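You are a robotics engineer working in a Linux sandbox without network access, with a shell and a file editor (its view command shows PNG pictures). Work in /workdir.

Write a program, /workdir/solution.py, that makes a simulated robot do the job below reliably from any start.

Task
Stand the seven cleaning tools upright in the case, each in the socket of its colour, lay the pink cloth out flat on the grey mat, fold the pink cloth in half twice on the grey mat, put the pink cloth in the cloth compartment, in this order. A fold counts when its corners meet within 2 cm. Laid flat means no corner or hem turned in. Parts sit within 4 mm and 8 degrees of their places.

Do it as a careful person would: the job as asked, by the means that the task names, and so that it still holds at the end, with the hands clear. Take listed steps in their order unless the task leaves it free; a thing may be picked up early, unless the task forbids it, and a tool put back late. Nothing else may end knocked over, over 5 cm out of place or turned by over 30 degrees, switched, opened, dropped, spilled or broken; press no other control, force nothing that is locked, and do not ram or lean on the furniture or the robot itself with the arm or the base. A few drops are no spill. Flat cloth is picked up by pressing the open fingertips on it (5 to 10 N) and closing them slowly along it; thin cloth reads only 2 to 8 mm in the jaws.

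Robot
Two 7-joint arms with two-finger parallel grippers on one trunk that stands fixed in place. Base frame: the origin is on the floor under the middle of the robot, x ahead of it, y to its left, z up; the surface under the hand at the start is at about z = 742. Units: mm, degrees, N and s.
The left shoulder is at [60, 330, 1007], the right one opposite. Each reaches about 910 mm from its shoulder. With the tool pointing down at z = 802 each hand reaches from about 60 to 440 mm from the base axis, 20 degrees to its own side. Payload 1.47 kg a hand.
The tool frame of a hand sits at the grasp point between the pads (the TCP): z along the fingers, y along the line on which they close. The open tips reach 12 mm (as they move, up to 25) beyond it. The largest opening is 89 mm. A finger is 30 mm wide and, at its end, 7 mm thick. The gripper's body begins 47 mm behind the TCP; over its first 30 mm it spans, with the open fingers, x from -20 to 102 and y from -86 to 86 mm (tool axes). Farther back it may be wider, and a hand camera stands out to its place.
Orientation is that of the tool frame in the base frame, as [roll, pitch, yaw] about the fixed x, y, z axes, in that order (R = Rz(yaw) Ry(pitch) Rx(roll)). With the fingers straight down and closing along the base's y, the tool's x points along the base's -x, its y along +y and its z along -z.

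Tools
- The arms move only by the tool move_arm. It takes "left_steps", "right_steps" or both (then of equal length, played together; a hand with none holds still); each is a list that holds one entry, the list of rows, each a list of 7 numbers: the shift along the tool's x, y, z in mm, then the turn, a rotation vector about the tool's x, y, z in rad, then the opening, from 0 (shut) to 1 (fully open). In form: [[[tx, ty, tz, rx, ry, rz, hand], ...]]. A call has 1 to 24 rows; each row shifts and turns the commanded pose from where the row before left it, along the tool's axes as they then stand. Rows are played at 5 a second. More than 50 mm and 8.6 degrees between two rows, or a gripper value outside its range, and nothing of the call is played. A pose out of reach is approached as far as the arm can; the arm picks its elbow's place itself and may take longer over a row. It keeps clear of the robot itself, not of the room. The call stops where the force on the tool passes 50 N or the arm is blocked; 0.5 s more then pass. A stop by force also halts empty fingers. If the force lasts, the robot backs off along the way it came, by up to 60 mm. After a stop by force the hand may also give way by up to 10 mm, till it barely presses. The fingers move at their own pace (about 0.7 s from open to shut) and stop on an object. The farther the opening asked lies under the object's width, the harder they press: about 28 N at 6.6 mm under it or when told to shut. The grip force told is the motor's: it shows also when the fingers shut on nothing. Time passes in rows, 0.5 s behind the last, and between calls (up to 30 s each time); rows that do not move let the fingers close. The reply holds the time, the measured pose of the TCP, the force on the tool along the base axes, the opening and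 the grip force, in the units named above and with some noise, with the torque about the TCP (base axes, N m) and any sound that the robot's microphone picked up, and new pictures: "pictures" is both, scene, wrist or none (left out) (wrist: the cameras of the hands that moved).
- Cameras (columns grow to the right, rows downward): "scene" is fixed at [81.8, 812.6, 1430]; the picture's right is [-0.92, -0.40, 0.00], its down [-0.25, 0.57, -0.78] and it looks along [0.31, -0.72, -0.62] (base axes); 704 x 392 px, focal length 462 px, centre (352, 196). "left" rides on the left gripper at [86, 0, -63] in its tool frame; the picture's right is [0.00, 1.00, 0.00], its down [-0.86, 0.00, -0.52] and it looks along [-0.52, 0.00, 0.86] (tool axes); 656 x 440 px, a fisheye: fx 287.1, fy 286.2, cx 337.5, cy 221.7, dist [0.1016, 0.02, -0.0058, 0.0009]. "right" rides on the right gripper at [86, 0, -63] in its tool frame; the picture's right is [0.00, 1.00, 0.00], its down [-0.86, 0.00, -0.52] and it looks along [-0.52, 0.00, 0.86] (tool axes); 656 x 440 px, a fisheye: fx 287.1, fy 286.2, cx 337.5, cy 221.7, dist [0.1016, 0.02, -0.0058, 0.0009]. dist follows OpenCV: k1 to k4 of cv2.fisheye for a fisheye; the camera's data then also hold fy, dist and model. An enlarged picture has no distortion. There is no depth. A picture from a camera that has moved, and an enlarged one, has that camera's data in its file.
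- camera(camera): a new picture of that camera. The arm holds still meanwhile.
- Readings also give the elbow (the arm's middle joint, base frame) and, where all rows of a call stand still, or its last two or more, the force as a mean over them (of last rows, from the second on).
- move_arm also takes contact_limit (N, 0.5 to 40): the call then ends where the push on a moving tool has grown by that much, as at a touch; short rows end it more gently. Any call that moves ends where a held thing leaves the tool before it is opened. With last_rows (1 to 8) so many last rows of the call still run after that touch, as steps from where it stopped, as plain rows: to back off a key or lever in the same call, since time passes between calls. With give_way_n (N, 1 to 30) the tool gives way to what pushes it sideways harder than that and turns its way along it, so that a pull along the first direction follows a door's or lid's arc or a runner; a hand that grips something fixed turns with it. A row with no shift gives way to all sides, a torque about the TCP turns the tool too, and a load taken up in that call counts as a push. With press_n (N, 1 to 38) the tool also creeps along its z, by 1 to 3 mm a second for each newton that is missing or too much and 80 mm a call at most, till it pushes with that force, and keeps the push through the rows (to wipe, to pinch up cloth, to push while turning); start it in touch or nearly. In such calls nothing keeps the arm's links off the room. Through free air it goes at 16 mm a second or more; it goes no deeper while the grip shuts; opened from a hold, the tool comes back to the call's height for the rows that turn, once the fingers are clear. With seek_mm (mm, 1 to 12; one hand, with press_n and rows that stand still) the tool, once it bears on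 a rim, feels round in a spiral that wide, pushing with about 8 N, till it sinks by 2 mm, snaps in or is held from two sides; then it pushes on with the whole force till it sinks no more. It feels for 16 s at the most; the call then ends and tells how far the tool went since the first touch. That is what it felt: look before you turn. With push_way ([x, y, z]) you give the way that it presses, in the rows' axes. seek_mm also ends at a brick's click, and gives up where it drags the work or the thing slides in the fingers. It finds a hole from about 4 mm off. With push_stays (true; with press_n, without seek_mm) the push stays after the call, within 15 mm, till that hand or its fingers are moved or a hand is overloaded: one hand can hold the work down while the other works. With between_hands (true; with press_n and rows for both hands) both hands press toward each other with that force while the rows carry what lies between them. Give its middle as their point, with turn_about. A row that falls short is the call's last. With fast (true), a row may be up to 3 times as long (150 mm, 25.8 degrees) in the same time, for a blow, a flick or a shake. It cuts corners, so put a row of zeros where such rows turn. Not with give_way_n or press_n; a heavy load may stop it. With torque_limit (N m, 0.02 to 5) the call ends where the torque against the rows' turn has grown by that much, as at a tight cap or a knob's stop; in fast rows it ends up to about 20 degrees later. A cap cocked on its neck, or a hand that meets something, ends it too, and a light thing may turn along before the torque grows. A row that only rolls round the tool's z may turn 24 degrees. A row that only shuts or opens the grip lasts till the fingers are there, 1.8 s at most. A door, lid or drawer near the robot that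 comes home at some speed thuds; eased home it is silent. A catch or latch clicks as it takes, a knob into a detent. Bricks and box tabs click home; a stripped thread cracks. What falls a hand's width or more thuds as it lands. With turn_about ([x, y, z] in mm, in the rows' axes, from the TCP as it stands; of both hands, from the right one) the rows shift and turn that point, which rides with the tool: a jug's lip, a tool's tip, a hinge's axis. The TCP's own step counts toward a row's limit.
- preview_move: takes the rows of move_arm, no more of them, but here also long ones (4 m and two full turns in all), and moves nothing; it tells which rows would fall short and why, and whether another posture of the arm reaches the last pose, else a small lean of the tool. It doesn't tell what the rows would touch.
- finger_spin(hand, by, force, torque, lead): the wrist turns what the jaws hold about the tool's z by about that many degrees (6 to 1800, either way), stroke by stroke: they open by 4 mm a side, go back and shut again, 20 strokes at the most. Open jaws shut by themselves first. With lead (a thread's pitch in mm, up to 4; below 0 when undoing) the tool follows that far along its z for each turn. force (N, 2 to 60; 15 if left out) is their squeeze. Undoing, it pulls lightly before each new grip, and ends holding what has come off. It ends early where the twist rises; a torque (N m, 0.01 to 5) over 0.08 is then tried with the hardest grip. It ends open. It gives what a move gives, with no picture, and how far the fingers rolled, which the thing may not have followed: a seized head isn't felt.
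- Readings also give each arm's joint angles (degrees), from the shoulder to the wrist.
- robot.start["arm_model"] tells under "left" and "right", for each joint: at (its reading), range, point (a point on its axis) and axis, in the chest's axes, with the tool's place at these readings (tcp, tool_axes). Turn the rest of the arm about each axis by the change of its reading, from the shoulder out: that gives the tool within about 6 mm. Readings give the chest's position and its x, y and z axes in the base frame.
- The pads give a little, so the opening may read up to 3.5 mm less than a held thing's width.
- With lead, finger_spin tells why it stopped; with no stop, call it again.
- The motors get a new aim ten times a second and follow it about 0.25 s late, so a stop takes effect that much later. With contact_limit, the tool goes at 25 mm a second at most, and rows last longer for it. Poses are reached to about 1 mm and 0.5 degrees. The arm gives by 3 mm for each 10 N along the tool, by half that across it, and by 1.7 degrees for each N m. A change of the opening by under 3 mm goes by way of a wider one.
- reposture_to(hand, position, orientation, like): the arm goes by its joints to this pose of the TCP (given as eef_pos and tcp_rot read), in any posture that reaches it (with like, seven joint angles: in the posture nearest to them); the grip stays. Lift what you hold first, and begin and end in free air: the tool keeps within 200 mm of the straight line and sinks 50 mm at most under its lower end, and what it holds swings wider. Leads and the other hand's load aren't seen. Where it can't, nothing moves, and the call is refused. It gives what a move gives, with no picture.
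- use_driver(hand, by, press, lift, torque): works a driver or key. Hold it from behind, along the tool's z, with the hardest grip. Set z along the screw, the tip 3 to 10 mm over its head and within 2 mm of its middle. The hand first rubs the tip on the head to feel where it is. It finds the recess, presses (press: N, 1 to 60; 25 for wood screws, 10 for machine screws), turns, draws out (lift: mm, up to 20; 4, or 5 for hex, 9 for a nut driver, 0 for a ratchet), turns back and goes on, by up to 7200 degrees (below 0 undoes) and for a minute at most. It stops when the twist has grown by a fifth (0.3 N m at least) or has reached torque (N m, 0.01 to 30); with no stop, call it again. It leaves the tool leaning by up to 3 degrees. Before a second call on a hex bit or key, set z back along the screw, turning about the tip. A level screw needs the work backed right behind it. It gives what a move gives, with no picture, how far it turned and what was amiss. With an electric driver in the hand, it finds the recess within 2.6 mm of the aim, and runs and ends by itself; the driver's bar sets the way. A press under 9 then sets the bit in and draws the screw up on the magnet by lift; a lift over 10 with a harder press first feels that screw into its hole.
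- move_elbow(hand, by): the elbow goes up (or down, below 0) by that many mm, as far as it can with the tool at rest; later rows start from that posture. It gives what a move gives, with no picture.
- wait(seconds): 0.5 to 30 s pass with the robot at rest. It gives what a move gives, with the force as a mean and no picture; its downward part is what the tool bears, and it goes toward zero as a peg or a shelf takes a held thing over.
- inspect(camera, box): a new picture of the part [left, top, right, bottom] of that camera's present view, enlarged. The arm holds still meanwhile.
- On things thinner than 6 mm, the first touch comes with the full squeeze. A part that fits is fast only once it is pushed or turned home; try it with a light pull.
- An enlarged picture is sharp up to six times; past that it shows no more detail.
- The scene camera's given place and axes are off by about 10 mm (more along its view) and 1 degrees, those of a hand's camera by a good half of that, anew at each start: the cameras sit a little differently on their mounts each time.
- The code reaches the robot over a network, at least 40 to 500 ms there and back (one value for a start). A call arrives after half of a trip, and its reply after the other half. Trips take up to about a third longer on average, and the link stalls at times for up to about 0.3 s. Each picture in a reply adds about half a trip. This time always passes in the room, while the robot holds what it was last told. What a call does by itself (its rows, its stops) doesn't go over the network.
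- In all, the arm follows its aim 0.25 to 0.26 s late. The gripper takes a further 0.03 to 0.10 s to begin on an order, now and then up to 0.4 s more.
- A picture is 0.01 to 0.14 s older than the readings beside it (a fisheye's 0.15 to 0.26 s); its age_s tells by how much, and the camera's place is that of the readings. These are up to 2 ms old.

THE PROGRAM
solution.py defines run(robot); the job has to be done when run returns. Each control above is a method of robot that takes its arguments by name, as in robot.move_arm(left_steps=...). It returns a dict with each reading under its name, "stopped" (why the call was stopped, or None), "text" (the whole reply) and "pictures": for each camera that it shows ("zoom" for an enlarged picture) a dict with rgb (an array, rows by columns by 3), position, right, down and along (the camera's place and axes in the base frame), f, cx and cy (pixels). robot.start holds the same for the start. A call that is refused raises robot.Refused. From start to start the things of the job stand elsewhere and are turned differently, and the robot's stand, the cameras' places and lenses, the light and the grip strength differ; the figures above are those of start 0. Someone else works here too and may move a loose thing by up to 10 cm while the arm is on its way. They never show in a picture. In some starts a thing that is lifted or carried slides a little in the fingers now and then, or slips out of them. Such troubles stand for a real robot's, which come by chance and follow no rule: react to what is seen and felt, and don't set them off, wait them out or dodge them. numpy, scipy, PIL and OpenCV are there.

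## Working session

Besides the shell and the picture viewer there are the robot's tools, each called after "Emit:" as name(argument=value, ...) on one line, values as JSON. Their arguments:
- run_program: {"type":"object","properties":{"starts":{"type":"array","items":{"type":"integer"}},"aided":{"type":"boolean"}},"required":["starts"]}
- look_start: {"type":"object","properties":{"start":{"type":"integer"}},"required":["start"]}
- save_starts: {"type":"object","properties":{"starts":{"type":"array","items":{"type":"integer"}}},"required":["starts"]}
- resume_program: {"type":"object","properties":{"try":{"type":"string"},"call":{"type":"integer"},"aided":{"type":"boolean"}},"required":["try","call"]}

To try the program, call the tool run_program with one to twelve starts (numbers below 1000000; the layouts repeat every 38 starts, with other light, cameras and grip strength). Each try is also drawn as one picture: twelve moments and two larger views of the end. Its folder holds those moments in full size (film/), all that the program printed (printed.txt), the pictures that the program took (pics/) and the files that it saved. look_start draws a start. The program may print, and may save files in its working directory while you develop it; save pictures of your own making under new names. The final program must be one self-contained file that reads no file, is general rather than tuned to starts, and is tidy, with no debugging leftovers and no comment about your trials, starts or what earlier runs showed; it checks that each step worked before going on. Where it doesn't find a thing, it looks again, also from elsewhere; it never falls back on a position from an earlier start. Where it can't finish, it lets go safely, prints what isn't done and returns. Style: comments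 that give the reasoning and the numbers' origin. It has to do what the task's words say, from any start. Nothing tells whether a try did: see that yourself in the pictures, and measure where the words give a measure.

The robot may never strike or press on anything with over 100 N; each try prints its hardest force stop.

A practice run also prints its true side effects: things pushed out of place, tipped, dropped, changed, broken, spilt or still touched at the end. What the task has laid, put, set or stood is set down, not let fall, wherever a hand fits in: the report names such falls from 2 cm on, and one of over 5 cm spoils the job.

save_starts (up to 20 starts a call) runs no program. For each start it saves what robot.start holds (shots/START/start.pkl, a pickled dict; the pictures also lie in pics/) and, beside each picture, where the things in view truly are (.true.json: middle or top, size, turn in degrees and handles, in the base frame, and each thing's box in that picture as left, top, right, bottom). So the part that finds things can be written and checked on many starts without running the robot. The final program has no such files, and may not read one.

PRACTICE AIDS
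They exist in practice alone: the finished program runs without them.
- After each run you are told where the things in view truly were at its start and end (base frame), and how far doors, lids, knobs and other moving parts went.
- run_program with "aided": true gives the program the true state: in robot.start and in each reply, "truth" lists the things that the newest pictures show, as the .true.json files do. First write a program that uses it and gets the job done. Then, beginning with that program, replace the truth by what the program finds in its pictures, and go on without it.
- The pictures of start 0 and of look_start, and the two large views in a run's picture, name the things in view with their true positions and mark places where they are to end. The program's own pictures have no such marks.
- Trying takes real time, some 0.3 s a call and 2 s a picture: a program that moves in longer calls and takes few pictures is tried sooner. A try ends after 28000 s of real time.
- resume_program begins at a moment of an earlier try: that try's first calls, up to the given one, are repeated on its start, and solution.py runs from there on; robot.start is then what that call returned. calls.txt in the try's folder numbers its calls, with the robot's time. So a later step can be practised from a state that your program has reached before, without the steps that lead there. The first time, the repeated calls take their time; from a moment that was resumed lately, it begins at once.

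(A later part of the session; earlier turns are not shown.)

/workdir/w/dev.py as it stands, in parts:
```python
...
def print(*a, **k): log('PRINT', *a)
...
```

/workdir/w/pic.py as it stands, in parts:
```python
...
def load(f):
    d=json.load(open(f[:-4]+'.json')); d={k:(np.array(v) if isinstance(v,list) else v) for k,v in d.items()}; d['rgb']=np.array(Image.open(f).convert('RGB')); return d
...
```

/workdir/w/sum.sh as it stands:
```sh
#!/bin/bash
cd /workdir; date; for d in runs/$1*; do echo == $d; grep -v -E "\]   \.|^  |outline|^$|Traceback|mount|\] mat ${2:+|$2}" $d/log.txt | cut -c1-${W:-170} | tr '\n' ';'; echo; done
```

```bash
cd /workdir && cat w/dev.py w/exp5.py w/exp3.py w/res.py w/cfg.py w/mkcfg.py w/build.sh w/cs.sh w/film.sh w/mont.py; nproc
```

```text
# ---- development hooks (not part of the final program)
import builtins, time as _time, traceback, pickle, json as _json
np.set_printoptions(precision=1, suppress=True, linewidth=250)
_log = open('log.txt', 'w'); TRUTH = {}; _N = [0]; _T0 = _time.time(); _SIM=[0]
def log(*a): builtins.print('[%d %.0fs]' % (_N[0], _SIM[0]), *[round(float(v),2) if isinstance(v,(float,np.floating)) else v for v in a], file=_log, flush=True)
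def print(*a, **k): log('PRINT', *a)
class Spy:
    def __init__(s, robot):
        s._r = robot; s.Refused = robot.Refused; s.start = dict(robot.start); s._note(robot.start)
        if s.start.get('time_s') != 0.0:
            s.start = dict(s.wait(seconds=0.5)); s.start['pictures'] = {c: s.camera(camera=c)['pictures'][c] for c in ('left', 'right')}
    def _note(s, r):
        for t in r.get('truth') or []: TRUTH[t['name']] = t
        _SIM[0] = r.get('time_s', _SIM[0])
    def __getattr__(s, name):
        def call(**kw):
            t = _time.time(); r = getattr(s._r, name)(**kw); _N[0] += 1; s._note(r)
            if name in ('move_arm', 'reposture_to', 'move_elbow'):
                hs = [h for h in ('left', 'right') if h + '_steps' in kw or kw.get('hand') == h]
                log('  .', name[-5:], len(kw.get(hs[0] + '_steps', [[]])[0]), {k: v for k, v in kw.items() if 'steps' not in k and name == 'move_arm'} or '', '%.0fr' % (_time.time() - t),
                    *['%s %s F%s g%.1f/%.0f J%s' % (h[0].upper(), np.array(r[h + '_eef_pos']), np.array(r[h + '_force']), r[h + '_finger_gap'], r[h + '_grasp_force'], np.round(r[h + '_joint angles']).astype(int)) for h in hs], r['text'].split('time_s')[0].strip()[:260].replace('\n', ' '), (r['stopped'] or '')[:110])
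            return r
        return call
def ctruth():
    t = TRUTH.get('pink cloth'); return np.array(t['own_corners']) if t else np.zeros((0, 3))
_seen = Outline.seen.__func__
def _seen2(cls, view, middle, half, z=MAT_Z):
    o = _seen(cls, view, middle, half, z); pitch = half / 250
    if half > 400: return o
    im = view.resample(view.rgb, level_grid(middle, half, z, pitch)); im = np.ascontiguousarray((255 * (im / 255) ** .75).astype('u1').transpose(1, 0, 2)[::-1, ::-1, ::-1])
    px = lambda p: tuple(np.rint(250 - (np.array(p)[:2] - middle[:2])[::-1] / pitch).astype(int).tolist())
    for i, c in enumerate(ctruth()):
        p = px(view.on_level(view.project(c), z)); cv2.circle(im, p, 7, (0, 255, 255), 1); cv2.putText(im, str(i), (p[0] - 20, p[1] + 5), 0, .55, (0, 255, 255), 1)
    for c in (o.corners if o else []):
        if c.promise > .03: cv2.circle(im, px(c.at), 2, (0, 255, 0), -1); cv2.putText(im, '%d' % (100 * c.promise), px(c.at - 10 * pitch * c.inward), 0, .55, (0, 255, 0), 1)
    cv2.imwrite('%s%04d.png' % ('o' if half > 150 else 'c', _N[0]), im)
    pickle.dump(dict(pic={k: v for k, v in view.picture.items() if k != 'rgb'}, png=cv2.imencode('.png', view.picture['rgb'])[1], position=view.position, axes=view.axes, middle=middle, half=half, z=z, truth=ctruth(), open=TRUTH.get('pink cloth', {}).get('lies_open')), open('o%04d.pkl' % _N[0], 'wb'))
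    if half > 150: log('outline area', o and o.area / CLOTH_SIZE ** 2, 'open', TRUTH.get('pink cloth', {}).get('lies_open'), 'top', TRUTH.get('pink cloth', {}).get('top_z'), 'truth', ctruth().astype(int).tolist())
    return o
Outline.seen = classmethod(_seen2)
_fit_mount = fit_mount
def fit_mount(s, c, d):
    r = _fit_mount(s, c, d); log('mount', np.round(r[0], 2).tolist(), r[1].middle, r[1].turn, 'err', np.round(r[2], 2).tolist(), [len(x[1]) for x in s]); return r
def _hook(obj, name, after):
    f = getattr(obj, name) if not isinstance(obj, dict) else obj[name]
    def g(*a, **k):
        r = f(*a, **k); after(r, *a, **k); return r
    if isinstance(obj, dict): obj[name] = g
    else: setattr(obj, name, g)
def terr(t): return None if t is None else str((t.at(t.kind.height / 2) - TRUTH[t.kind.name]["centre"]) if t.kind.name in TRUTH else t.foot) + ("" if t.upright else "LYING" + str(t.axis))
_hook(Site, 'spot_tool', lambda r, s, k, v, *a: a or log('  spot', k.name, len(v), terr(r)))
_hook(Site, 'follow_case', lambda r, s, v: log('  case', r, len(ring_middles(v, s.case)), s.case.middle, s.case.turn))
_hook(globals(), 'refit_tool', lambda r, v, t: log('  refit', t.kind.name, r and r.foot - t.foot, terr(r)))
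_hook(globals(), 'refit_held', lambda r, v, t, p: log('  held', t.kind.name, r and (r.foot - t.foot) @ p.axes))
_hook(Packer, 'choose_grip', lambda g, s, t: None)

def _pre(obj, name, before):
    f = getattr(obj, name)
    def g(*a, **k): before(*a, **k); return f(*a, **k)
    setattr(obj, name, g)
_pre(Packer, 'take', lambda s, g, p: log('grip', g.kind.name, g.hand.name[0], g.tilt))
def shot(v, tag='t'): cv2.imwrite('%s%04d.png' % (tag, _N[0]), np.asarray(v.picture['rgb'])[..., ::-1])
def tipshot(hand): hand.rig.settle(); shot(hand.look_closely(hand.pose.to_base(TIP + np.array([[0, -55, -30], [30, 75, 45]]))))
def _after_pinch(r, s, poses, *a, **k):
    for h in poses:
        tipshot(h); log('pinched', h.name, h.gap, 'nearest corner (tool axes from tip)', min((h.pose.to_local(c) - TIP for c in ctruth()), key=length, default=None))
_hook(Folder, 'pinch', _after_pinch)
def edge_pinch(site, specs, bite, gap, flat=0, press=8, stay=0.7):
    """specs: hand -> (edge point, inward bearing, yaw). returns poses after closing"""
    rig=site.rig; P={}
    for h,(p,u,yaw) in specs.items():
        P[h]=Pose.putting(TIP,at_height(p+(bite-gap/2)*toward(u),MAT_Z+abs(np.sin(np.radians(flat)))*(gap/2+7)),yaw,flat*toward(u))
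    def legs(rise=None,on=0,**k): return dict(it for h,p in P.items() for it in h.to(None if rise is None else p+at_height(on*toward(specs[h][1]),rise),**k).items())
    for h in P: site.travel(h,P[h]+50*UP,gap)
    rig.move(legs(15,stride=20)); rig.move(legs(3,stride=10)); rig.move(legs(rows=4),press_n=press)
    P={h:h.pose for h in P}
    rig.move(legs(0,stay*gap/2,gap=0,rows=8),legs(rows=2),press_n=press)
    P={h:h.pose for h in P}
    rig.move(legs(10,1,stride=5),legs(35,6,stride=15)); rig.settle()
    for h in P:
        shot(h.look_closely(h.pose.to_base(TIP + np.array([[0, -55, -30], [85, 75, 35]])))); log('P',h.name[0],'g',h.gap,*[h.pose.to_local(c)-TIP for c in ctruth() if length(c-h.tip)<120])
    return P
def arc(site, specs, P, ends, short, low, lean, opening):
    rig=site.rig
    def legs(a, up=0, on=0, **options):
        leg = {}; share=(1-np.cos(np.radians(a)))/2
        for h,(p,u,yaw) in specs.items():
            start=P[h].to_base(TIP)[:2]; end=ends[h]-short*toward(u)
            height=low+(0.93*length(end-start)/2-low)*np.sin(np.radians(a))**1.2+up
            leg |= h.to(h.tip_pose(at_height(start+share*(end-start)+on*toward(u), MAT_Z + height), yaw, -lean*max(0,a-90)/90*toward(u)), **options)
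        return leg
    rig.move(*(legs(a, stride=22) for a in (35,55,75,90)))
    for h in ends:
        i=np.argmin([length(c[:2]-ends[h])+3*c[2] for c in C0]); h.look(); d=(ctruth()[i]-C0[i])[:2]; ends[h]=ends[h]+(d@toward(specs[h][1]))*toward(specs[h][1]); log('base moved',d)
    rig.move(*(legs(a, stride=22) for a in (110,130,145,160,180)))
    for h in ends: shot(h.look(),'s')
    log('held', ctruth().tolist(), [(h.tip,h.reading('force')[1]) for h in ends])
    rig.move(legs(180, gap=opening, rows=3), legs(180, 8,25, stride=10), legs(180, 100,25))
def folds(site,f):
    global C0
    rig=site.rig; L,R=rig.hands
    q=f.look(R).quad; C0=ctruth(); u=bearing(q[1]+q[2]-q[0]-q[3]); side=toward(u+90)
    specs={L:(q[3]-20*side,u,u-90),R:(q[0]+20*side,u,u-90)}
    P=edge_pinch(site,specs,28,36); arc(site,specs,P,{L:q[2]-22*side,R:q[1]+22*side},24,14,0,24); rig.rest(L)
    q=f.look(R).quad; C0=ctruth(); l,r=q[2:].mean(0),q[:2].mean(0); u=bearing(l-r); specs={R:(r,u,u-90)}; log('ONCE',C0.tolist())
    P=edge_pinch(site,specs,34,42,7,10); arc(site,specs,P,{R:l},24,20,0,30)
    o=f.look(R); log('TWICE',ctruth().tolist(),TRUTH['pink cloth']['top_z']); rig.rest(R); sideshot(site,L,o.middle,80); rig.move(L.to(L.pose+100*UP))
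    return o
def stow(site,o,bite=45,gap=56):
        rig, quad, hand = site.rig, o.quad, site.rig.left
        start, end = quad[2:].mean(axis=0), quad[:2].mean(axis=0)
        way, size = bearing(end - start), length(end - start); y0=way+90
        middle = site.case.to_base(COMPARTMENT_AT); options = []; free=size-30
        for trail in site.case.turn + np.arange(0, 360, 90):
            yaw = y0 + trail - way
            path = [hand.tip_pose(at_height(middle + along * toward(trail), CASE_FLOOR + height), yaw)
                    for along, height in ((size / 2-10, free + 40), (size / 2-10, free+5), (size / 2 - 40, free - 25), (45 - size / 2, 30), (30 - size / 2, 12))]
            room = min(site.clearance(pose.to_base(hand_points(hand, 30))) for pose in path)
            options.append((min(room, 8) - length(path[-1].lean) / 20 - abs(wrap(yaw - hand.heading(middle))) / 60, trail, path))
        _, trail, path = max(options, key=lambda option: option[0])
        edge_pinch(site,{hand:(start,way,y0)},bite,gap,8,10)
        rig.move(hand.to(hand.tip_pose(at_height((start + end) / 2, MAT_Z + size), y0), stride=20), hand.to(hand.tip_pose(at_height((start + end) / 2, 1020), y0), stride=25))
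        sceneshot(site,hand.tip+np.array([[-110,0,-170],[110,0,50]]))
        rig.move(hand.to(hand.tip_pose(at_height(path[0].to_base(TIP), 1020), path[0].yaw), stride=25), hand.to(path[0], stride=25), hand.to(rows=3))
        rig.move(*(hand.to(pose, stride=15) for pose in path[1:]))
        rig.move(hand.to(gap=30, rows=3))
        rig.move(hand.to(hand.pose + 40 * UP, stride=10), hand.to(hand.pose + 130 * UP))
        m=at_height(middle,CASE_FLOOR); rig.move(hand.to(hand.view_pose(m,330),OPEN)); rig.settle(); Outline.seen(hand.look_closely(level_grid(m,110,750,110)),m,160); log('STOWED',ctruth().tolist(),TRUTH['pink cloth']['top_z'])
def run(robot):
    site=resumed(robot,*CFG); rig=site.rig; f=Folder(site)
    try:
        stow(site,folds(site,f))
    except Exception:
        log(traceback.format_exc()); rig.robot.wait(seconds=1); rig.robot.camera(camera='scene')
def run(robot):
    rig=Rig(Spy(robot)); site=Site(rig); L,R=rig.hands
    try:
        site.survey(); f=Folder(site)
        for i in range(3):
            try:
                if f.spread(): log('FLAT'); break
            except Setback as e:
                log('SETBACK',e); f.let_go()
            if _SIM[0]>230: rig.rest(L); f.look(R); break
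        rig.rest(R)
    except Exception:
        log(traceback.format_exc()); rig.robot.wait(seconds=1); rig.robot.camera(camera='scene')
def resumed(robot, mounts, mat, case):
    rig=Rig(Spy(robot)); site=Site(rig)
    for h,m in zip(rig.hands,mounts): h.mount=np.array(m)
    site.mat=Frame(np.array(mat,float),0); site.case=Frame(np.array(case[:2],float),case[2]); site.tools={k:site.socket(k) for k in KINDS}
    return site
def trial(site, specs, press=7, lift=35):
    """specs: hand -> (corner index, depth, gap, off, tilt, flat)"""
    rig=site.rig; C=ctruth(); mid=np.array(TRUTH['pink cloth']['centre']); P={}; G={}
    for h,(i,depth,gap,off,tilt,flat) in specs.items():
        u=INW[i]; yaw=wrap(u+off+90,h.heading(C[i]),180); t=tilt*np.sign(np.cos(np.radians(yaw-h.heading(C[i]))))
        lean=t*toward(yaw)+flat*toward(u+off); G[h]=gap
        P[h]=Pose.putting(TIP,at_height(C[i][:2]+depth*toward(u)+(8*np.sign(t)*toward(yaw) if off==0 else 0),MAT_Z+corner_drop(tilt)+abs(np.sin(np.radians(flat)))*(gap/2+7)),yaw,lean)
    legs=lambda rise=None,gap=None,**k: dict(it for h,p in P.items() for it in h.to(None if rise is None else p+rise*UP,G[h] if gap=='g' else gap,**k).items())
    rig.move(legs(60,'g'),legs(8,stride=20)); rig.move(legs(rows=5),legs(gap=0,rows=3),legs(rows=1),press_n=press)
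    rig.move(legs(10,stride=5),legs(lift,stride=15)); rig.settle()
    for h in P:
        shot(h.look_closely(h.pose.to_base(TIP + np.array([[0, -45, -25], [20, 60, 45]])))); log('T',h.name[0],specs[h],press,'g',h.gap,*[h.pose.to_local(c)-TIP for c in ctruth() if length(c-h.tip)<90])
    rig.move(legs(5,stride=12),legs(gap=20,rows=2),legs(60,stride=25)); h.look(); log(' z',ctruth()[:,2]-742)
def sceneshot(site, pts=None):
    rig=site.rig
    if not hasattr(site,'sv'): site.sv=View(rig.robot.camera(camera='scene')['pictures']['scene'],np.zeros(6))
    if pts is None: pts=np.r_[at_height(site.mat.corners(np.array([320,320])),742),at_height(site.mat.corners(np.array([100,300])),900)]
    p=site.sv.project(pts); shot(View(rig.robot.inspect(camera='scene',box=[int(v) for v in (*p.min(0),*p.max(0))])['pictures']['zoom'],np.zeros(6)))
def sideshot(site,hand,p,size=110):
    rig=site.rig; p=at_height(p,750); rig.move(hand.to(hand.view_pose(p,260,56),OPEN)); rig.settle(); shot(hand.look_closely(np.r_[level_grid(p,size,742,size),level_grid(p,size,780,size)]))
def fold1(self, outline, depth=11, gap=36):
        rig, quad = self.rig, outline.quad
        ends = {rig.left: quad[[3, 2]], rig.right: quad[[0, 1]]}
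        way = bearing(quad[1] + quad[2] - quad[0] - quad[3])
        poses = {}
        for hand, (start, end) in ends.items():
            closing = way - 45 * hand.side
            poses[hand] = Pose.putting(TIP,at_height(start + depth * toward(closing),MAT_Z),closing-90)
        self.pinch(poses, gap); log('after pinch',ctruth().tolist())
        def legs(a, up=0, on=0, **options):
            leg = {}; share=(1-np.cos(np.radians(a)))/2; height=16+94*np.sin(np.radians(a))**1.3+up
            for hand, (start, end) in ends.items():
                point = start + share * (end - start) + 10 * toward(way - 90 * hand.side) + (10 - 40 * share**2+on) * toward(way)
                leg |= hand.to(hand.tip_pose(at_height(point, MAT_Z + height), poses[hand].yaw + 45 * hand.side * min(1, a/60), -max(0,a-90)/2*toward(way)), **options)
            return leg
        for aa in ((30,50,70,90),(110,130,145,160,180)):
            rig.move(*(legs(a, stride=22) for a in aa)); shot(rig.left.look(),'s');shot(rig.right.look(),'s'); log('held', ctruth().tolist(), [(h.tip,h.reading('force')[1]) for h in rig.hands])
            for h in ends: ends[h][1]=min(ctruth(),key=lambda c:length(c[:2]-ends[h][1])+3*c[2])[:2]
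        rig.move(legs(180, gap=24, rows=3))
        rig.move(legs(180, 15,20, stride=10), legs(180, 100,20))
def trial2(site, specs, press=7, lift=50):
    """specs: hand -> (point, inward, bite, gap, flat)"""
    rig=site.rig; P={}; G={}
    for h,(p,u,bite,gap,flat) in specs.items():
        yaw=wrap(u+90,h.heading(p),180); G[h]=gap
        P[h]=Pose.putting(TIP,at_height(p+(bite-gap/2)*toward(u),MAT_Z+abs(np.sin(np.radians(flat)))*(gap/2+7)),yaw,flat*toward(u))
    legs=lambda rise=None,gap=None,**k: dict(it for h,p in P.items() for it in h.to(None if rise is None else p+rise*UP+at_height(rise/4*toward(specs[h][1]),0),G[h] if gap=='g' else gap,**k).items())
    rig.move(legs(60,'g'),legs(4,stride=20)); rig.move(legs(rows=5),legs(gap=0,rows=5),legs(rows=1),press_n=press)
    rig.move(legs(10,stride=5),legs(lift,stride=15)); rig.settle()
    for h in P:
        shot(h.look_closely(h.pose.to_base(TIP + np.array([[0, -55, -30], [85, 75, 35]])))); log('T',h.name[0],specs[h][2:],press,'g',h.gap,h.reading('grasp_force'),*[h.pose.to_local(c)-TIP for c in ctruth() if length(c-h.tip)<130])
    rig.move(legs(8,stride=12),legs(gap=50,rows=2),legs(60,stride=25)); h.look(); log(' z',ctruth().tolist())
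CFG=([[4.54, 6.58, 8.82, -0.1, 0.39, -0.55], [1.63, 9.32, -6.6, 0.14, 0.82, -0.37]], [560.0, -155.0], [618.0, 244.0, -94.0])
"""mkcfg.py RUN_startS -> w/cfg.py with the mounts, mat and case of that run (for resume experiments)"""
import sys,re; sys.path.insert(0,'/workdir/w'); from tab import truth
r=sys.argv[1]; T=truth(int(r.split('start')[1])%38); C=T['black kit case']
m=[eval(x) for x in re.findall(r'\] mount (\[[^]]*\])',open(f'/workdir/runs/{r}/log.txt').read())][:2]
open('/workdir/w/cfg.py','w').write('CFG=%r\n'%((m,T.get('grey mat',{'top':[660,-255]})['top'][:2],C['centre'][:2]+[C['yaw']]),))
#!/bin/bash
# build.sh            -> final solution.py ; build.sh dev [files] -> with logging hooks
cd /workdir; cat src/*.py > w/sol.py
if [ -z "$1" ]; then cp w/sol.py solution.py; else shift; cat w/sol.py w/dev.py "$@" > solution.py; fi
python3 -m py_compile solution.py
#!/bin/bash
cd /workdir; W=${W:-220} w/sum.sh $1 "$2" | sed -E 's/nearest corner \(tool axes from tip\)//g; s/np.float64//g; s/array//g; s/([0-9]\.[0-9]{2})[0-9]+/\1/g; s/\.0([],])/\1/g; s/ +/ /g; s/ [0-9]+s\]/]/g; s/\[ /[/g; s/ \]/]/g; s/left/L/g; s/right/R/g; s/, /,/g'
#!/bin/bash
# film.sh cols width kinds runglob... -> w/a.png of saved o/c/t pictures in order
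cd /workdir; c=$1; w=$2; k=$3; shift 3; python3 w/mont.py $c $w $(for r in "$@"; do for d in runs/$r; do ls $d/[$k]0*.png | awk -F/ '{print substr($NF,2) " " $0}' | sort | cut -d' ' -f2 | tail -${T:-999}; done; done)
"""mont.py cols width spec...   spec = file | rundir:kind:slice (kind may be empty); writes w/a.png"""
import sys,glob,os
from PIL import Image, ImageDraw
def mont(files,out,cols=3,w=656,hmax=None):
    ims=[Image.open(f).convert('RGB') for f in files]
    hmax=hmax or w
    def fit(im):
        k=min(w/im.size[0],hmax/im.size[1]); return im.resize((int(im.size[0]*k),int(im.size[1]*k)),Image.LANCZOS)
    ims=[fit(i) for i in ims]
    rows=[ims[i:i+cols] for i in range(0,len(ims),cols)]
    H=[max(i.size[1] for i in r) for r in rows]
    M=Image.new('RGB',(max(sum(i.size[0] for i in r) for r in rows),sum(H)));d=ImageDraw.Draw(M)
    for i,im in enumerate(ims):
        x,y=sum(j.size[0] for j in rows[i//cols][:i%cols]),sum(H[:i//cols]); M.paste(im,(x,y)); d.text((x+3,y+3),files[i].replace('pics/','').replace('runs/','')[:-4],fill=(255,255,0))
    M.save(out)
def expand(s):
    if ':' not in s: return [s]
    d,k,sl=s.split(':',2)
    fs=sorted(f for f in glob.glob(f'runs/{d}/pics/*{k}.png') if '/000_' not in f)
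    if ',' in sl or (sl and ':' not in sl): return [fs[int(i)] for i in sl.split(',') if i]
    return fs[slice(*[int(v) if v else None for v in sl.split(':')])] if sl else fs
if __name__=='__main__':
    if os.path.exists('w/a.png'): os.remove('w/a.png')
    mont([f for s in sys.argv[3:] for f in expand(s)],'w/a.png',int(sys.argv[1]),int(sys.argv[2]))
2
```

```bash
cd /workdir && ls runs | tr '\n' ' ' | tail -c 900; echo; python3 w/mont.py 6 330 $(for d in runs/015_*; do ls $d/o0*.png | head -1; done); python3 -c "
import json,glob
t=json.load(open(glob.glob('shots/7/pics/*scene.true.json')[0]))
for x in (t if isinstance(t,list) else t.get('things',t)):
    if 'cloth' in str(x.get('name')) or 'mat' in str(x.get('name')): print(x)
"; cat src/30_find.py | head -150
```

```text
003_start0 004_start1 004_start2 004_start22 005_start1 006_start1 007_start1 007_start34 007_start6 008_start1 008_start20 008_start22 008_start27 008_start34 008_start4 008_start7 008_start9 009_start1 009_start22 009_start34 009_start7 009_start9 010_start0 010_start1 010_start11 010_start13 010_start2 010_start3 010_start4 010_start5 011_start0 011_start11 011_start13 011_start2 011_start4 011_start8 012_start13 012_start4 013_start11 013_start13 013_start4 014_start16 014_start2 014_start20 014_start25 015_start1 015_start18 015_start2 015_start20 015_start22 015_start24 015_start27 015_start34 015_start4 015_start6 015_start7 015_start9 016_start7 017_start7 018_start7 019_start7 020_start7 
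{'name': 'pink cloth', 'centre': [587.0, -113.0, 760.0], 'corners': [[494.0, -69.0, 757.0], [587.0, -211.0, 743.0], [703.0, -101.0, 758.0], [652.0, -12.0, 743.0]], 'top_z': 796.0, 'own_corners': [[494.0, -69.0, 757.0], [564.0, -99.0, 743.0], [570.0, -166.0, 765.0], [652.0, -12.0, 743.0]], 'lies_open': 0.32, 'box': [210, 164, 300, 219]}
{'name': 'grey mat', 'top': [560.0, -155.0, 742.0], 'size': [360.0, 380.0], 'yaw': -90.0}
{'name': 'cloth compartment', 'top': [615.0, 189.0, 746.0], 'size': [180.0, 180.0], 'yaw': -94.0}
# ------------------------------------------------------------------------------------------
# Finding the case and the mat, and calibrating the cameras
# ------------------------------------------------------------------------------------------
def colour_match(rgb, kind):
    """From 0 to 1: how much each pixel has this tool's colour."""
    hue, saturation, value = cv2.split(cv2.cvtColor(rgb / 255, cv2.COLOR_RGB2HSV))
    off = wrap(hue - kind.hue)
    # A hue belongs to the nearest of the tools' and the cloth's, up to 25 degrees away.
    others = wrap(np.array([k.hue for k in KINDS if k is not kind] + [CLOTH_HUE]) - kind.hue)
    room = np.minimum(min(25, others[others > 0].min() / 2) - off,
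                      off - max(-25, others[others < 0].max() / 2))
    # The bluish mat and warm shadows reach a saturation of 0.3, other greys half of that.
    # In the dark, hue means nothing.
    grey = 0.27 if kind.hue < 60 or 200 < kind.hue < 240 else 0.15
    return (np.clip(0.5 + room / 6, 0, 1) * np.clip((saturation - grey) / 0.12, 0, 1)
            * np.clip((saturation * value - 0.03) / 0.04, 0, 1)).astype(np.float32)


def spot_case(view):
    """The case's rough frame, where the seven rings fit the picture best, or None."""
    pitch = 2.0
    grid = level_grid(view.position, 560, CASE_TOP, pitch)
    radii = length(level_grid(np.zeros(2), 30, 0, pitch))
    ring_maps = []
    for kind in KINDS:
        off = np.abs(radii - (kind.radius + SOCKET_PLAY + RING_WIDTH / 2))
        ring, beside = off <= 2, (off >= 4) & (off <= 7)
        kernel = (ring / ring.sum() - beside / beside.sum()).astype(np.float32)
        match = cv2.filter2D(view.resample(colour_match(view.rgb, kind), grid), -1, kernel)
        ring_maps.append(cv2.dilate(np.clip(match, 0, 0.4) / 0.4, np.ones((3, 3))) + 0.2 * match)
    best_score, best = 3.0, None        # as good as three clear rings; chance gives under two
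    for turn in range(-180, 180, 2):
        total = 0
        for kind, ring_map in zip(KINDS, ring_maps):
            shift = np.rint(Frame(np.zeros(2), turn).to_base(kind.socket) / pitch).astype(int)
            total = total + np.roll(ring_map, -shift[::-1], axis=(0, 1))
        if total.max() > best_score:
            best_score, best = total.max(), Frame(grid[peak(total)][:2], turn)
    return best


def socket_field(case):
    """The corners of the part of the case that holds the sockets, with a margin."""
    return at_height(case.to_base(list(itertools.product((-158, -32), (-100, 100)))), CASE_TOP)


def edge_offsets(profiles, steps):
    """Where profiles, sampled at steps from inside to outside, fall; and by how much. The
    area under a profile gives the edge's place finer than a pixel, however blurred it is."""
    inside, outside = profiles[:, :4].mean(axis=1), profiles[:, -4:].mean(axis=1)
    fall = inside - outside
    share = np.clip((profiles - outside[:, None]) / np.maximum(fall, 1e-6)[:, None], 0, 1)
    return steps[0] + (steps[1] - steps[0]) * (share.sum(axis=1) - 0.5), fall


def ring_middles(view, case):
    """The middle of each ring that shows well, within 18 mm of where the case has it."""
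    spokes = toward(np.arange(0, 360, 7.5))
    chroma = np.ptp(view.rgb, axis=2)
    matches = {kind: colour_match(view.rgb, kind) for kind in KINDS}

    def around(image, middles, radii):
        points = middles[..., None, None, :] + np.asarray(radii)[:, None] * spokes[:, None, :]
        return view.sample(image, at_height(points, CASE_TOP))

    def fit(kind, middles):
        values = around(matches[kind], middles, kind.radius + SOCKET_PLAY + RING_WIDTH + np.array([-2, 2]))
        return values[..., 0] - values[..., 1]

    wide, near = (level_grid(np.zeros(2), half, 0, pitch)[..., :2].reshape(-1, 2)
                  for half, pitch in ((18, 1.5), (5, 0.5)))
    shift = wide[np.argmax(sum(fit(k, case.to_base(k.socket) + wide).mean(axis=1) for k in KINDS))]
    steps = np.linspace(-2, 2, 41)
    found = {}
    for kind in KINDS:
        outer = kind.radius + SOCKET_PLAY + RING_WIDTH
        middles = case.to_base(kind.socket) + shift + near
        scores = fit(kind, middles).mean(axis=1)
        middle = middles[scores >= scores.max() - 0.02].mean(axis=0)
        for _ in range(2):
            offsets, fall = edge_offsets(around(chroma, middle, outer + steps), steps)
            clear = (fall > 12) & (fit(kind, middle) > 0.3)
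            if clear.mean() < 0.55:     # a circle is well fixed by more than half of it
                break
            circle = least_squares(lambda x: offsets[clear] - x[2] - spokes[clear] @ x[:2],
                                   np.zeros(3), loss="soft_l1", f_scale=0.1).x
            middle = middle + circle[:2]
        else:
            found[kind] = middle
    return found


def fit_frame(local, seen):
    """The frame that carries the local points nearest to those seen."""
    a, b = (points @ [1, 1j] for points in (local - local.mean(axis=0), seen - seen.mean(axis=0)))
    turn = np.degrees(np.angle(np.sum(b * a.conj())))
    return Frame(seen.mean(axis=0) - Frame(np.zeros(2), turn).to_base(local.mean(axis=0)), turn)


def fit_mount(sightings, case, doubt):
    """The camera's mount and the case's frame that explain (picture, kinds, pixels) sightings
    of the rings, and each sighting's remaining error. The case is known to doubt mm."""
    def errors(x):
        frame = Frame(x[6:8], x[8])
        return [View(picture, x[:6]).on_level(pixels, CASE_TOP)[:, :2]
                - frame.to_base([kind.socket for kind in kinds]) for picture, kinds, pixels in sightings]

    def residuals(x):
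        # A weak pull toward the given mount, which is good to some 6 mm and 0.6 degrees.
        return np.r_[np.concatenate(errors(x)).ravel(), 0.2 * x[:3] / 6, 0.2 * x[3:6] / 0.6,
                     0.2 * (x[6:8] - case.middle) / doubt]

    x = least_squares(residuals, np.r_[np.zeros(6), case.middle, case.turn]).x
    return x[:6], Frame(x[6:8], x[8]), np.array([length(e).mean() for e in errors(x)])


def spot_mat(view):
    """The mat's frame, or None: the rectangle of its size that is darker and bluer than what
    lies round it."""
    pitch = 2.0
    grid = level_grid(view.position, 560, MAT_Z, pitch)
    red, _, blue = cv2.split(np.log(view.resample(cv2.GaussianBlur(view.rgb, (0, 0), 0.8), grid) + 10))
    shown = cv2.erode(view.shows(grid).astype(np.uint8), np.ones((7, 7)))
    best_score, best = 0.45, None       # nearly half of the border shows clearly
    for turn in range(-44, 46, 2):
        total = np.zeros_like(red)
        for side in range(4):
            outward, along = toward([turn + 90 * side, turn + 90 * side + 90])
            across, width = MAT_SIZE[side % 2], MAT_SIZE[1 - side % 2]
            step = np.rint(2 * outward).astype(int)[::-1]
            brighter, redder = (np.roll(image, -step, axis=(0, 1)) - np.roll(image, step, axis=(0, 1))
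                                for image in (red, red - blue))
            border = np.minimum(brighter / 0.25, redder / 0.08)
            border = (np.clip(border, 0, 1) + 0.05 * np.clip(border, 0, 3)) * shown
            for place in np.linspace(-0.45, 0.45, 10):
                shift = np.rint((outward * across / 2 + along * width * place) / pitch).astype(int)
                total += np.roll(border, -shift[::-1], axis=(0, 1)) / 40
        if total.max() > best_score:
            best_score, best = total.max(), Frame(grid[peak(total)][:2], turn)
    return best
```

View /workdir/w/a.png

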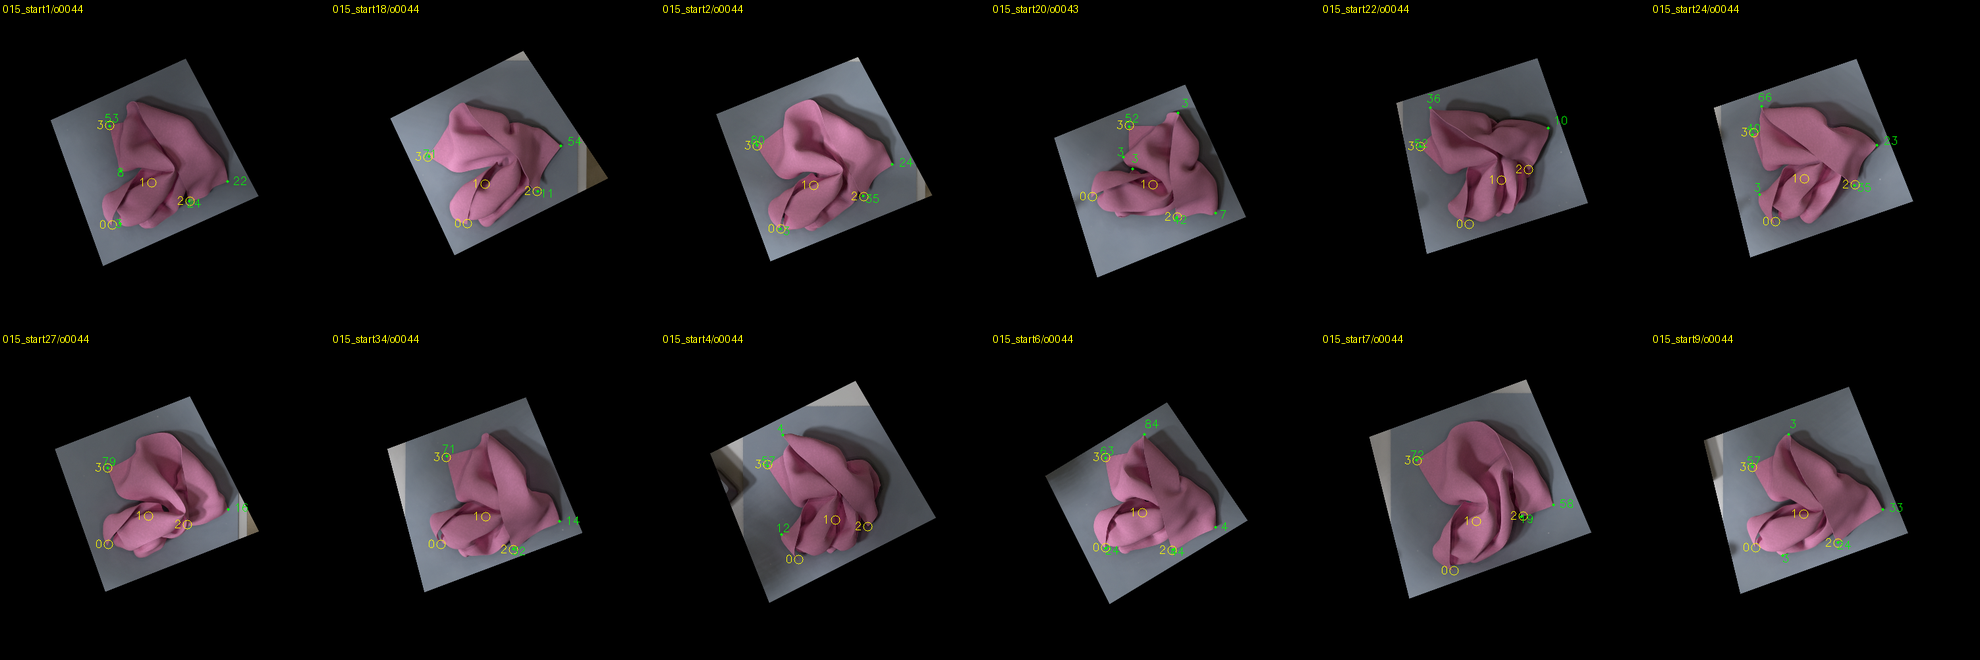

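```bash
cd /workdir && for d in runs/015_*; do echo -n "$d $(ls $d/o0*.png | wc -l); "; done; python3 w/mont.py 7 285 $(for s in 1 7 9 18 22 24; do ls runs/015_start$s/o0*.png | tail -n +2; done)
```

```text
runs/015_start1 5; runs/015_start18 7; runs/015_start2 5; runs/015_start20 5; runs/015_start22 8; runs/015_start24 5; runs/015_start27 5; runs/015_start34 5; runs/015_start4 6; runs/015_start6 5; runs/015_start7 5; runs/015_start9 5; 
```

View /workdir/w/a.png

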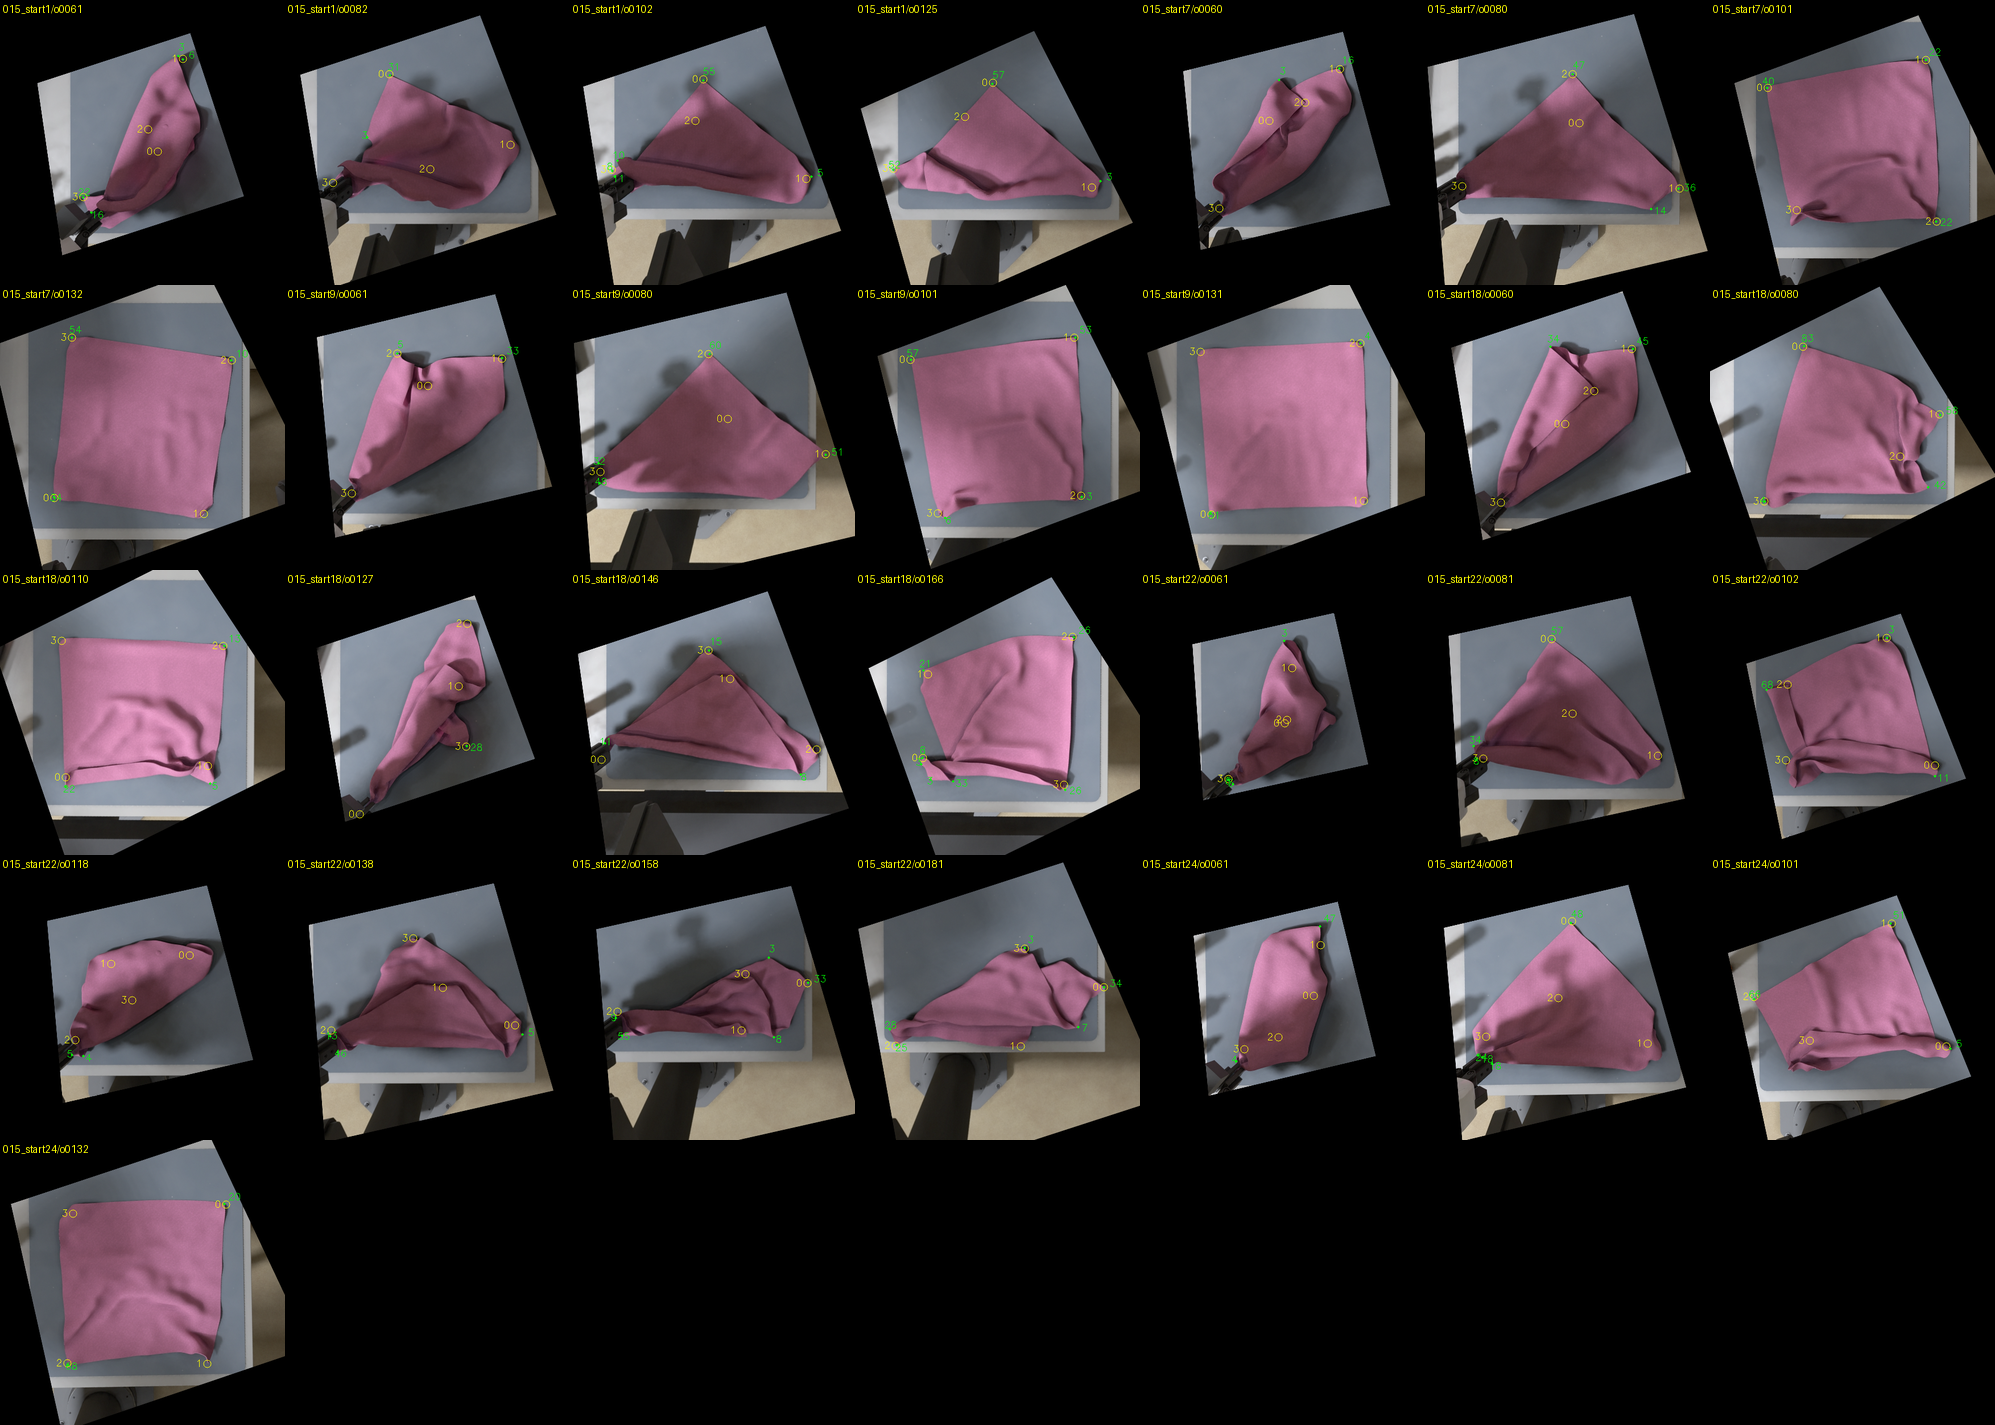

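```bash
cd /workdir && for s in 7 9 24 18 27 34; do echo S$s; grep -h "outline area" runs/015_start$s/log.txt | cut -c1-200; done; W=200 w/cs.sh 016 | head -40; ls runs/016_start7 runs/017_start7 runs/018_start7 | tr '\n' ' '
```

```text
S7
[44 81s] outline area 0.32 open 0.32 top 796.0 truth [[494, -69, 757], [564, -99, 743], [570, -166, 765], [652, -12, 743]]
[60 121s] outline area 0.37 open 0.37 top 796.0 truth [[549, -106, 743], [635, -224, 754], [580, -167, 748], [410, -30, 762]]
[80 167s] outline area 0.58 open 0.58 top 771.0 truth [[524, -178, 743], [421, -340, 762], [606, -167, 743], [424, 10, 760]]
[101 215s] outline area 0.86 open 0.87 top 776.0 truth [[639, 6, 743], [686, -260, 743], [417, -276, 752], [436, -46, 754]]
[132 286s] outline area 0.95 open 0.97 top 759.0 truth [[422, -18, 743], [401, -266, 759], [654, -317, 743], [692, -48, 743]]
S9
[44 77s] outline area 0.25 open 0.26 top 798.0 truth [[445, -28, 758], [492, -93, 743], [451, -143, 754], [560, -18, 743]]
[61 111s] outline area 0.5 open 0.51 top 785.0 truth [[536, -152, 743], [581, -274, 755], [590, -100, 743], [362, -31, 760]]
[80 153s] outline area 0.67 open 0.67 top 771.0 truth [[455, -200, 743], [396, -364, 745], [564, -168, 743], [373, 5, 760]]
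[101 194s] outline area 0.91 open 0.92 top 770.0 truth [[602, 2, 744], [639, -273, 746], [377, -282, 755], [351, -49, 762]]
[131 256s] outline area 0.96 open 0.97 top 757.0 truth [[356, -36, 750], [380, -288, 754], [642, -285, 743], [628, -16, 743]]
S24
[44 77s] outline area 0.26 open 0.26 top 792.0 truth [[538, -55, 760], [597, -94, 743], [589, -167, 757], [664, -20, 743]]
[61 113s] outline area 0.34 open 0.34 top 779.0 truth [[567, -156, 744], [652, -168, 746], [497, -97, 743], [477, -39, 743]]
[81 152s] outline area 0.63 open 0.63 top 775.0 truth [[691, -155, 743], [485, -283, 743], [562, -132, 743], [498, -12, 745]]
[101 196s] outline area 0.61 open 0.63 top 782.0 truth [[491, -291, 743], [697, -198, 751], [575, 33, 742], [501, -61, 744]]
[132 264s] outline area 0.89 open 0.9 top 775.0 truth [[707, -304, 743], [445, -268, 758], [443, -39, 751], [692, -47, 743]]
S18
[44 71s] outline area 0.25 open 0.26 top 802.0 truth [[364, -175, 756], [420, -201, 743], [410, -270, 766], [460, -118, 743]]
[60 103s] outline area 0.48 open 0.49 top 778.0 truth [[380, -133, 743], [504, -244, 756], [436, -183, 760], [259, -35, 767]]
[80 148s] outline area 0.69 open 0.68 top 773.0 truth [[484, -94, 751], [371, -323, 743], [301, -257, 743], [231, -33, 758]]
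[110 217s] outline area 0.8 open 0.82 top 777.0 truth [[275, -37, 762], [288, -270, 745], [490, -296, 743], [498, -24, 743]]
[127 257s] outline area 0.31 open 0.33 top 782.0 truth [[253, -23, 771], [454, -177, 760], [561, -190, 743], [356, -189, 754]]
[146 294s] outline area 0.46 open 0.47 top 779.0 truth [[267, 16, 771], [390, -184, 744], [272, -330, 743], [438, -148, 743]]
[166 334s] outline area 0.69 open 0.7 top 771.0 truth [[295, -38, 748], [434, -45, 743], [496, -286, 751], [255, -269, 761]]
S27
[44 84s] outline area 0.26 open 0.26 top 811.0 truth [[535, -96, 760], [574, -154, 743], [561, -210, 744], [644, -94, 743]]
[60 125s] outline area 0.43 open 0.44 top 776.0 truth [[548, -60, 743], [685, -186, 755], [640, -129, 751], [465, 27, 761]]
[82 172s] outline area 0.77 open 0.78 top 776.0 truth [[686, -25, 743], [602, -289, 742], [481, -224, 743], [431, 10, 756]]
[97 205s] outline area 0.78 open 0.79 top 778.0 truth [[694, -16, 743], [614, -279, 743], [483, -224, 743], [444, 15, 756]]
[124 264s] outline area 0.83 open 0.84 top 777.0 truth [[707, -34, 743], [621, -288, 741], [484, -224, 743], [455, 19, 754]]
S34
[44 76s] outline area 0.25 open 0.26 top 800.0 truth [[477, -30, 753], [516, -92, 743], [469, -133, 754], [602, -35, 743]]
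[61 115s] outline area 0.45 open 0.46 top 778.0 truth [[539, -155, 743], [583, -280, 747], [534, -181, 767], [359, -28, 761]]
[81 161s] outline area 0.75 open 0.76 top 762.0 truth [[597, -84, 743], [512, -346, 741], [422, -268, 743], [339, -40, 755]]
[111 231s] outline area 0.81 open 0.84 top 771.0 truth [[375, -26, 770], [399, -278, 745], [599, -293, 743], [594, -20, 743]]
[142 303s] outline area 0.85 open 0.87 top 767.0 truth [[621, -39, 747], [391, -55, 767], [356, -264, 743], [624, -265, 743]]
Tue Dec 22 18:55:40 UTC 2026
== runs/016_start7
[7] quad [[385.95,-278.26],[656.37,-320.15],[697.79,-43.17],[422.98,-15.09]];[10] stroked [[422,-18,743],[385,-278,744],[654,-317,743],[692,-48,743]];[14] pressed [[422,-18,743],[393,-272,759],[654,-317,743],[692,-48,743]];[29] pinched L 1.8 [-0.3 0.4 -5.9];[31] pinched R 2.4 [0.3 -0.1 -16.6];[32] held [[691,-51,757],[655,-309,768],[647,-314,743],[677,-46,743]] [([692. ,-51. ,751.9]),([654.7,-307.9,750.7])];[41] quad [[544.72,-309.65],[660.42,-323.62],[703.67,-47.23],[567.49,-27.46]];[49] pinched R 2.5 [16.9 -4.9 -40.1];[54] held [[702,-79,761],[660,-20,764],[724,-171,743],[677,-45,743]] [634.7 -43.3 761.];[60] quad [[562.19,-192.85],[716.33,-212.09],[697.63,-30.50],[582.78,-32.99]];[60] stow [((-10.07),(-94.0)),((-0.30),(-4.0)),((-4.79),(86.0)),((0.03;[69] pinched L 2.4 [28.7 -11.1 -4.8];
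runs/016_start7: calls.txt film film.png log.txt o0007.pkl o0007.png o0018.pkl o0018.png o0041.pkl o0041.png o0060.pkl o0060.png o0078.pkl o0078.png pics printed.txt solution.py t0010.png t0014.png t0029.png t0031.png t0049.png t0054.png t0069.png  runs/017_start7: calls.txt film film.png log.txt o0007.pkl o0007.png pics printed.txt solution.py t0013.png t0014.png t0021.png t0022.png t0029.png t0030.png t0037.png t0038.png t0045.png t0046.png  runs/018_start7: calls.txt film film.png log.txt o0007.pkl o0007.png o0038.pkl o0038.png pics printed.txt solution.py t0018.png t0020.png t0023.png t0025.png t0027.png t0029.png t0034.png t0041.png t0047.png t0048.png t0055.png t0056.png 
```

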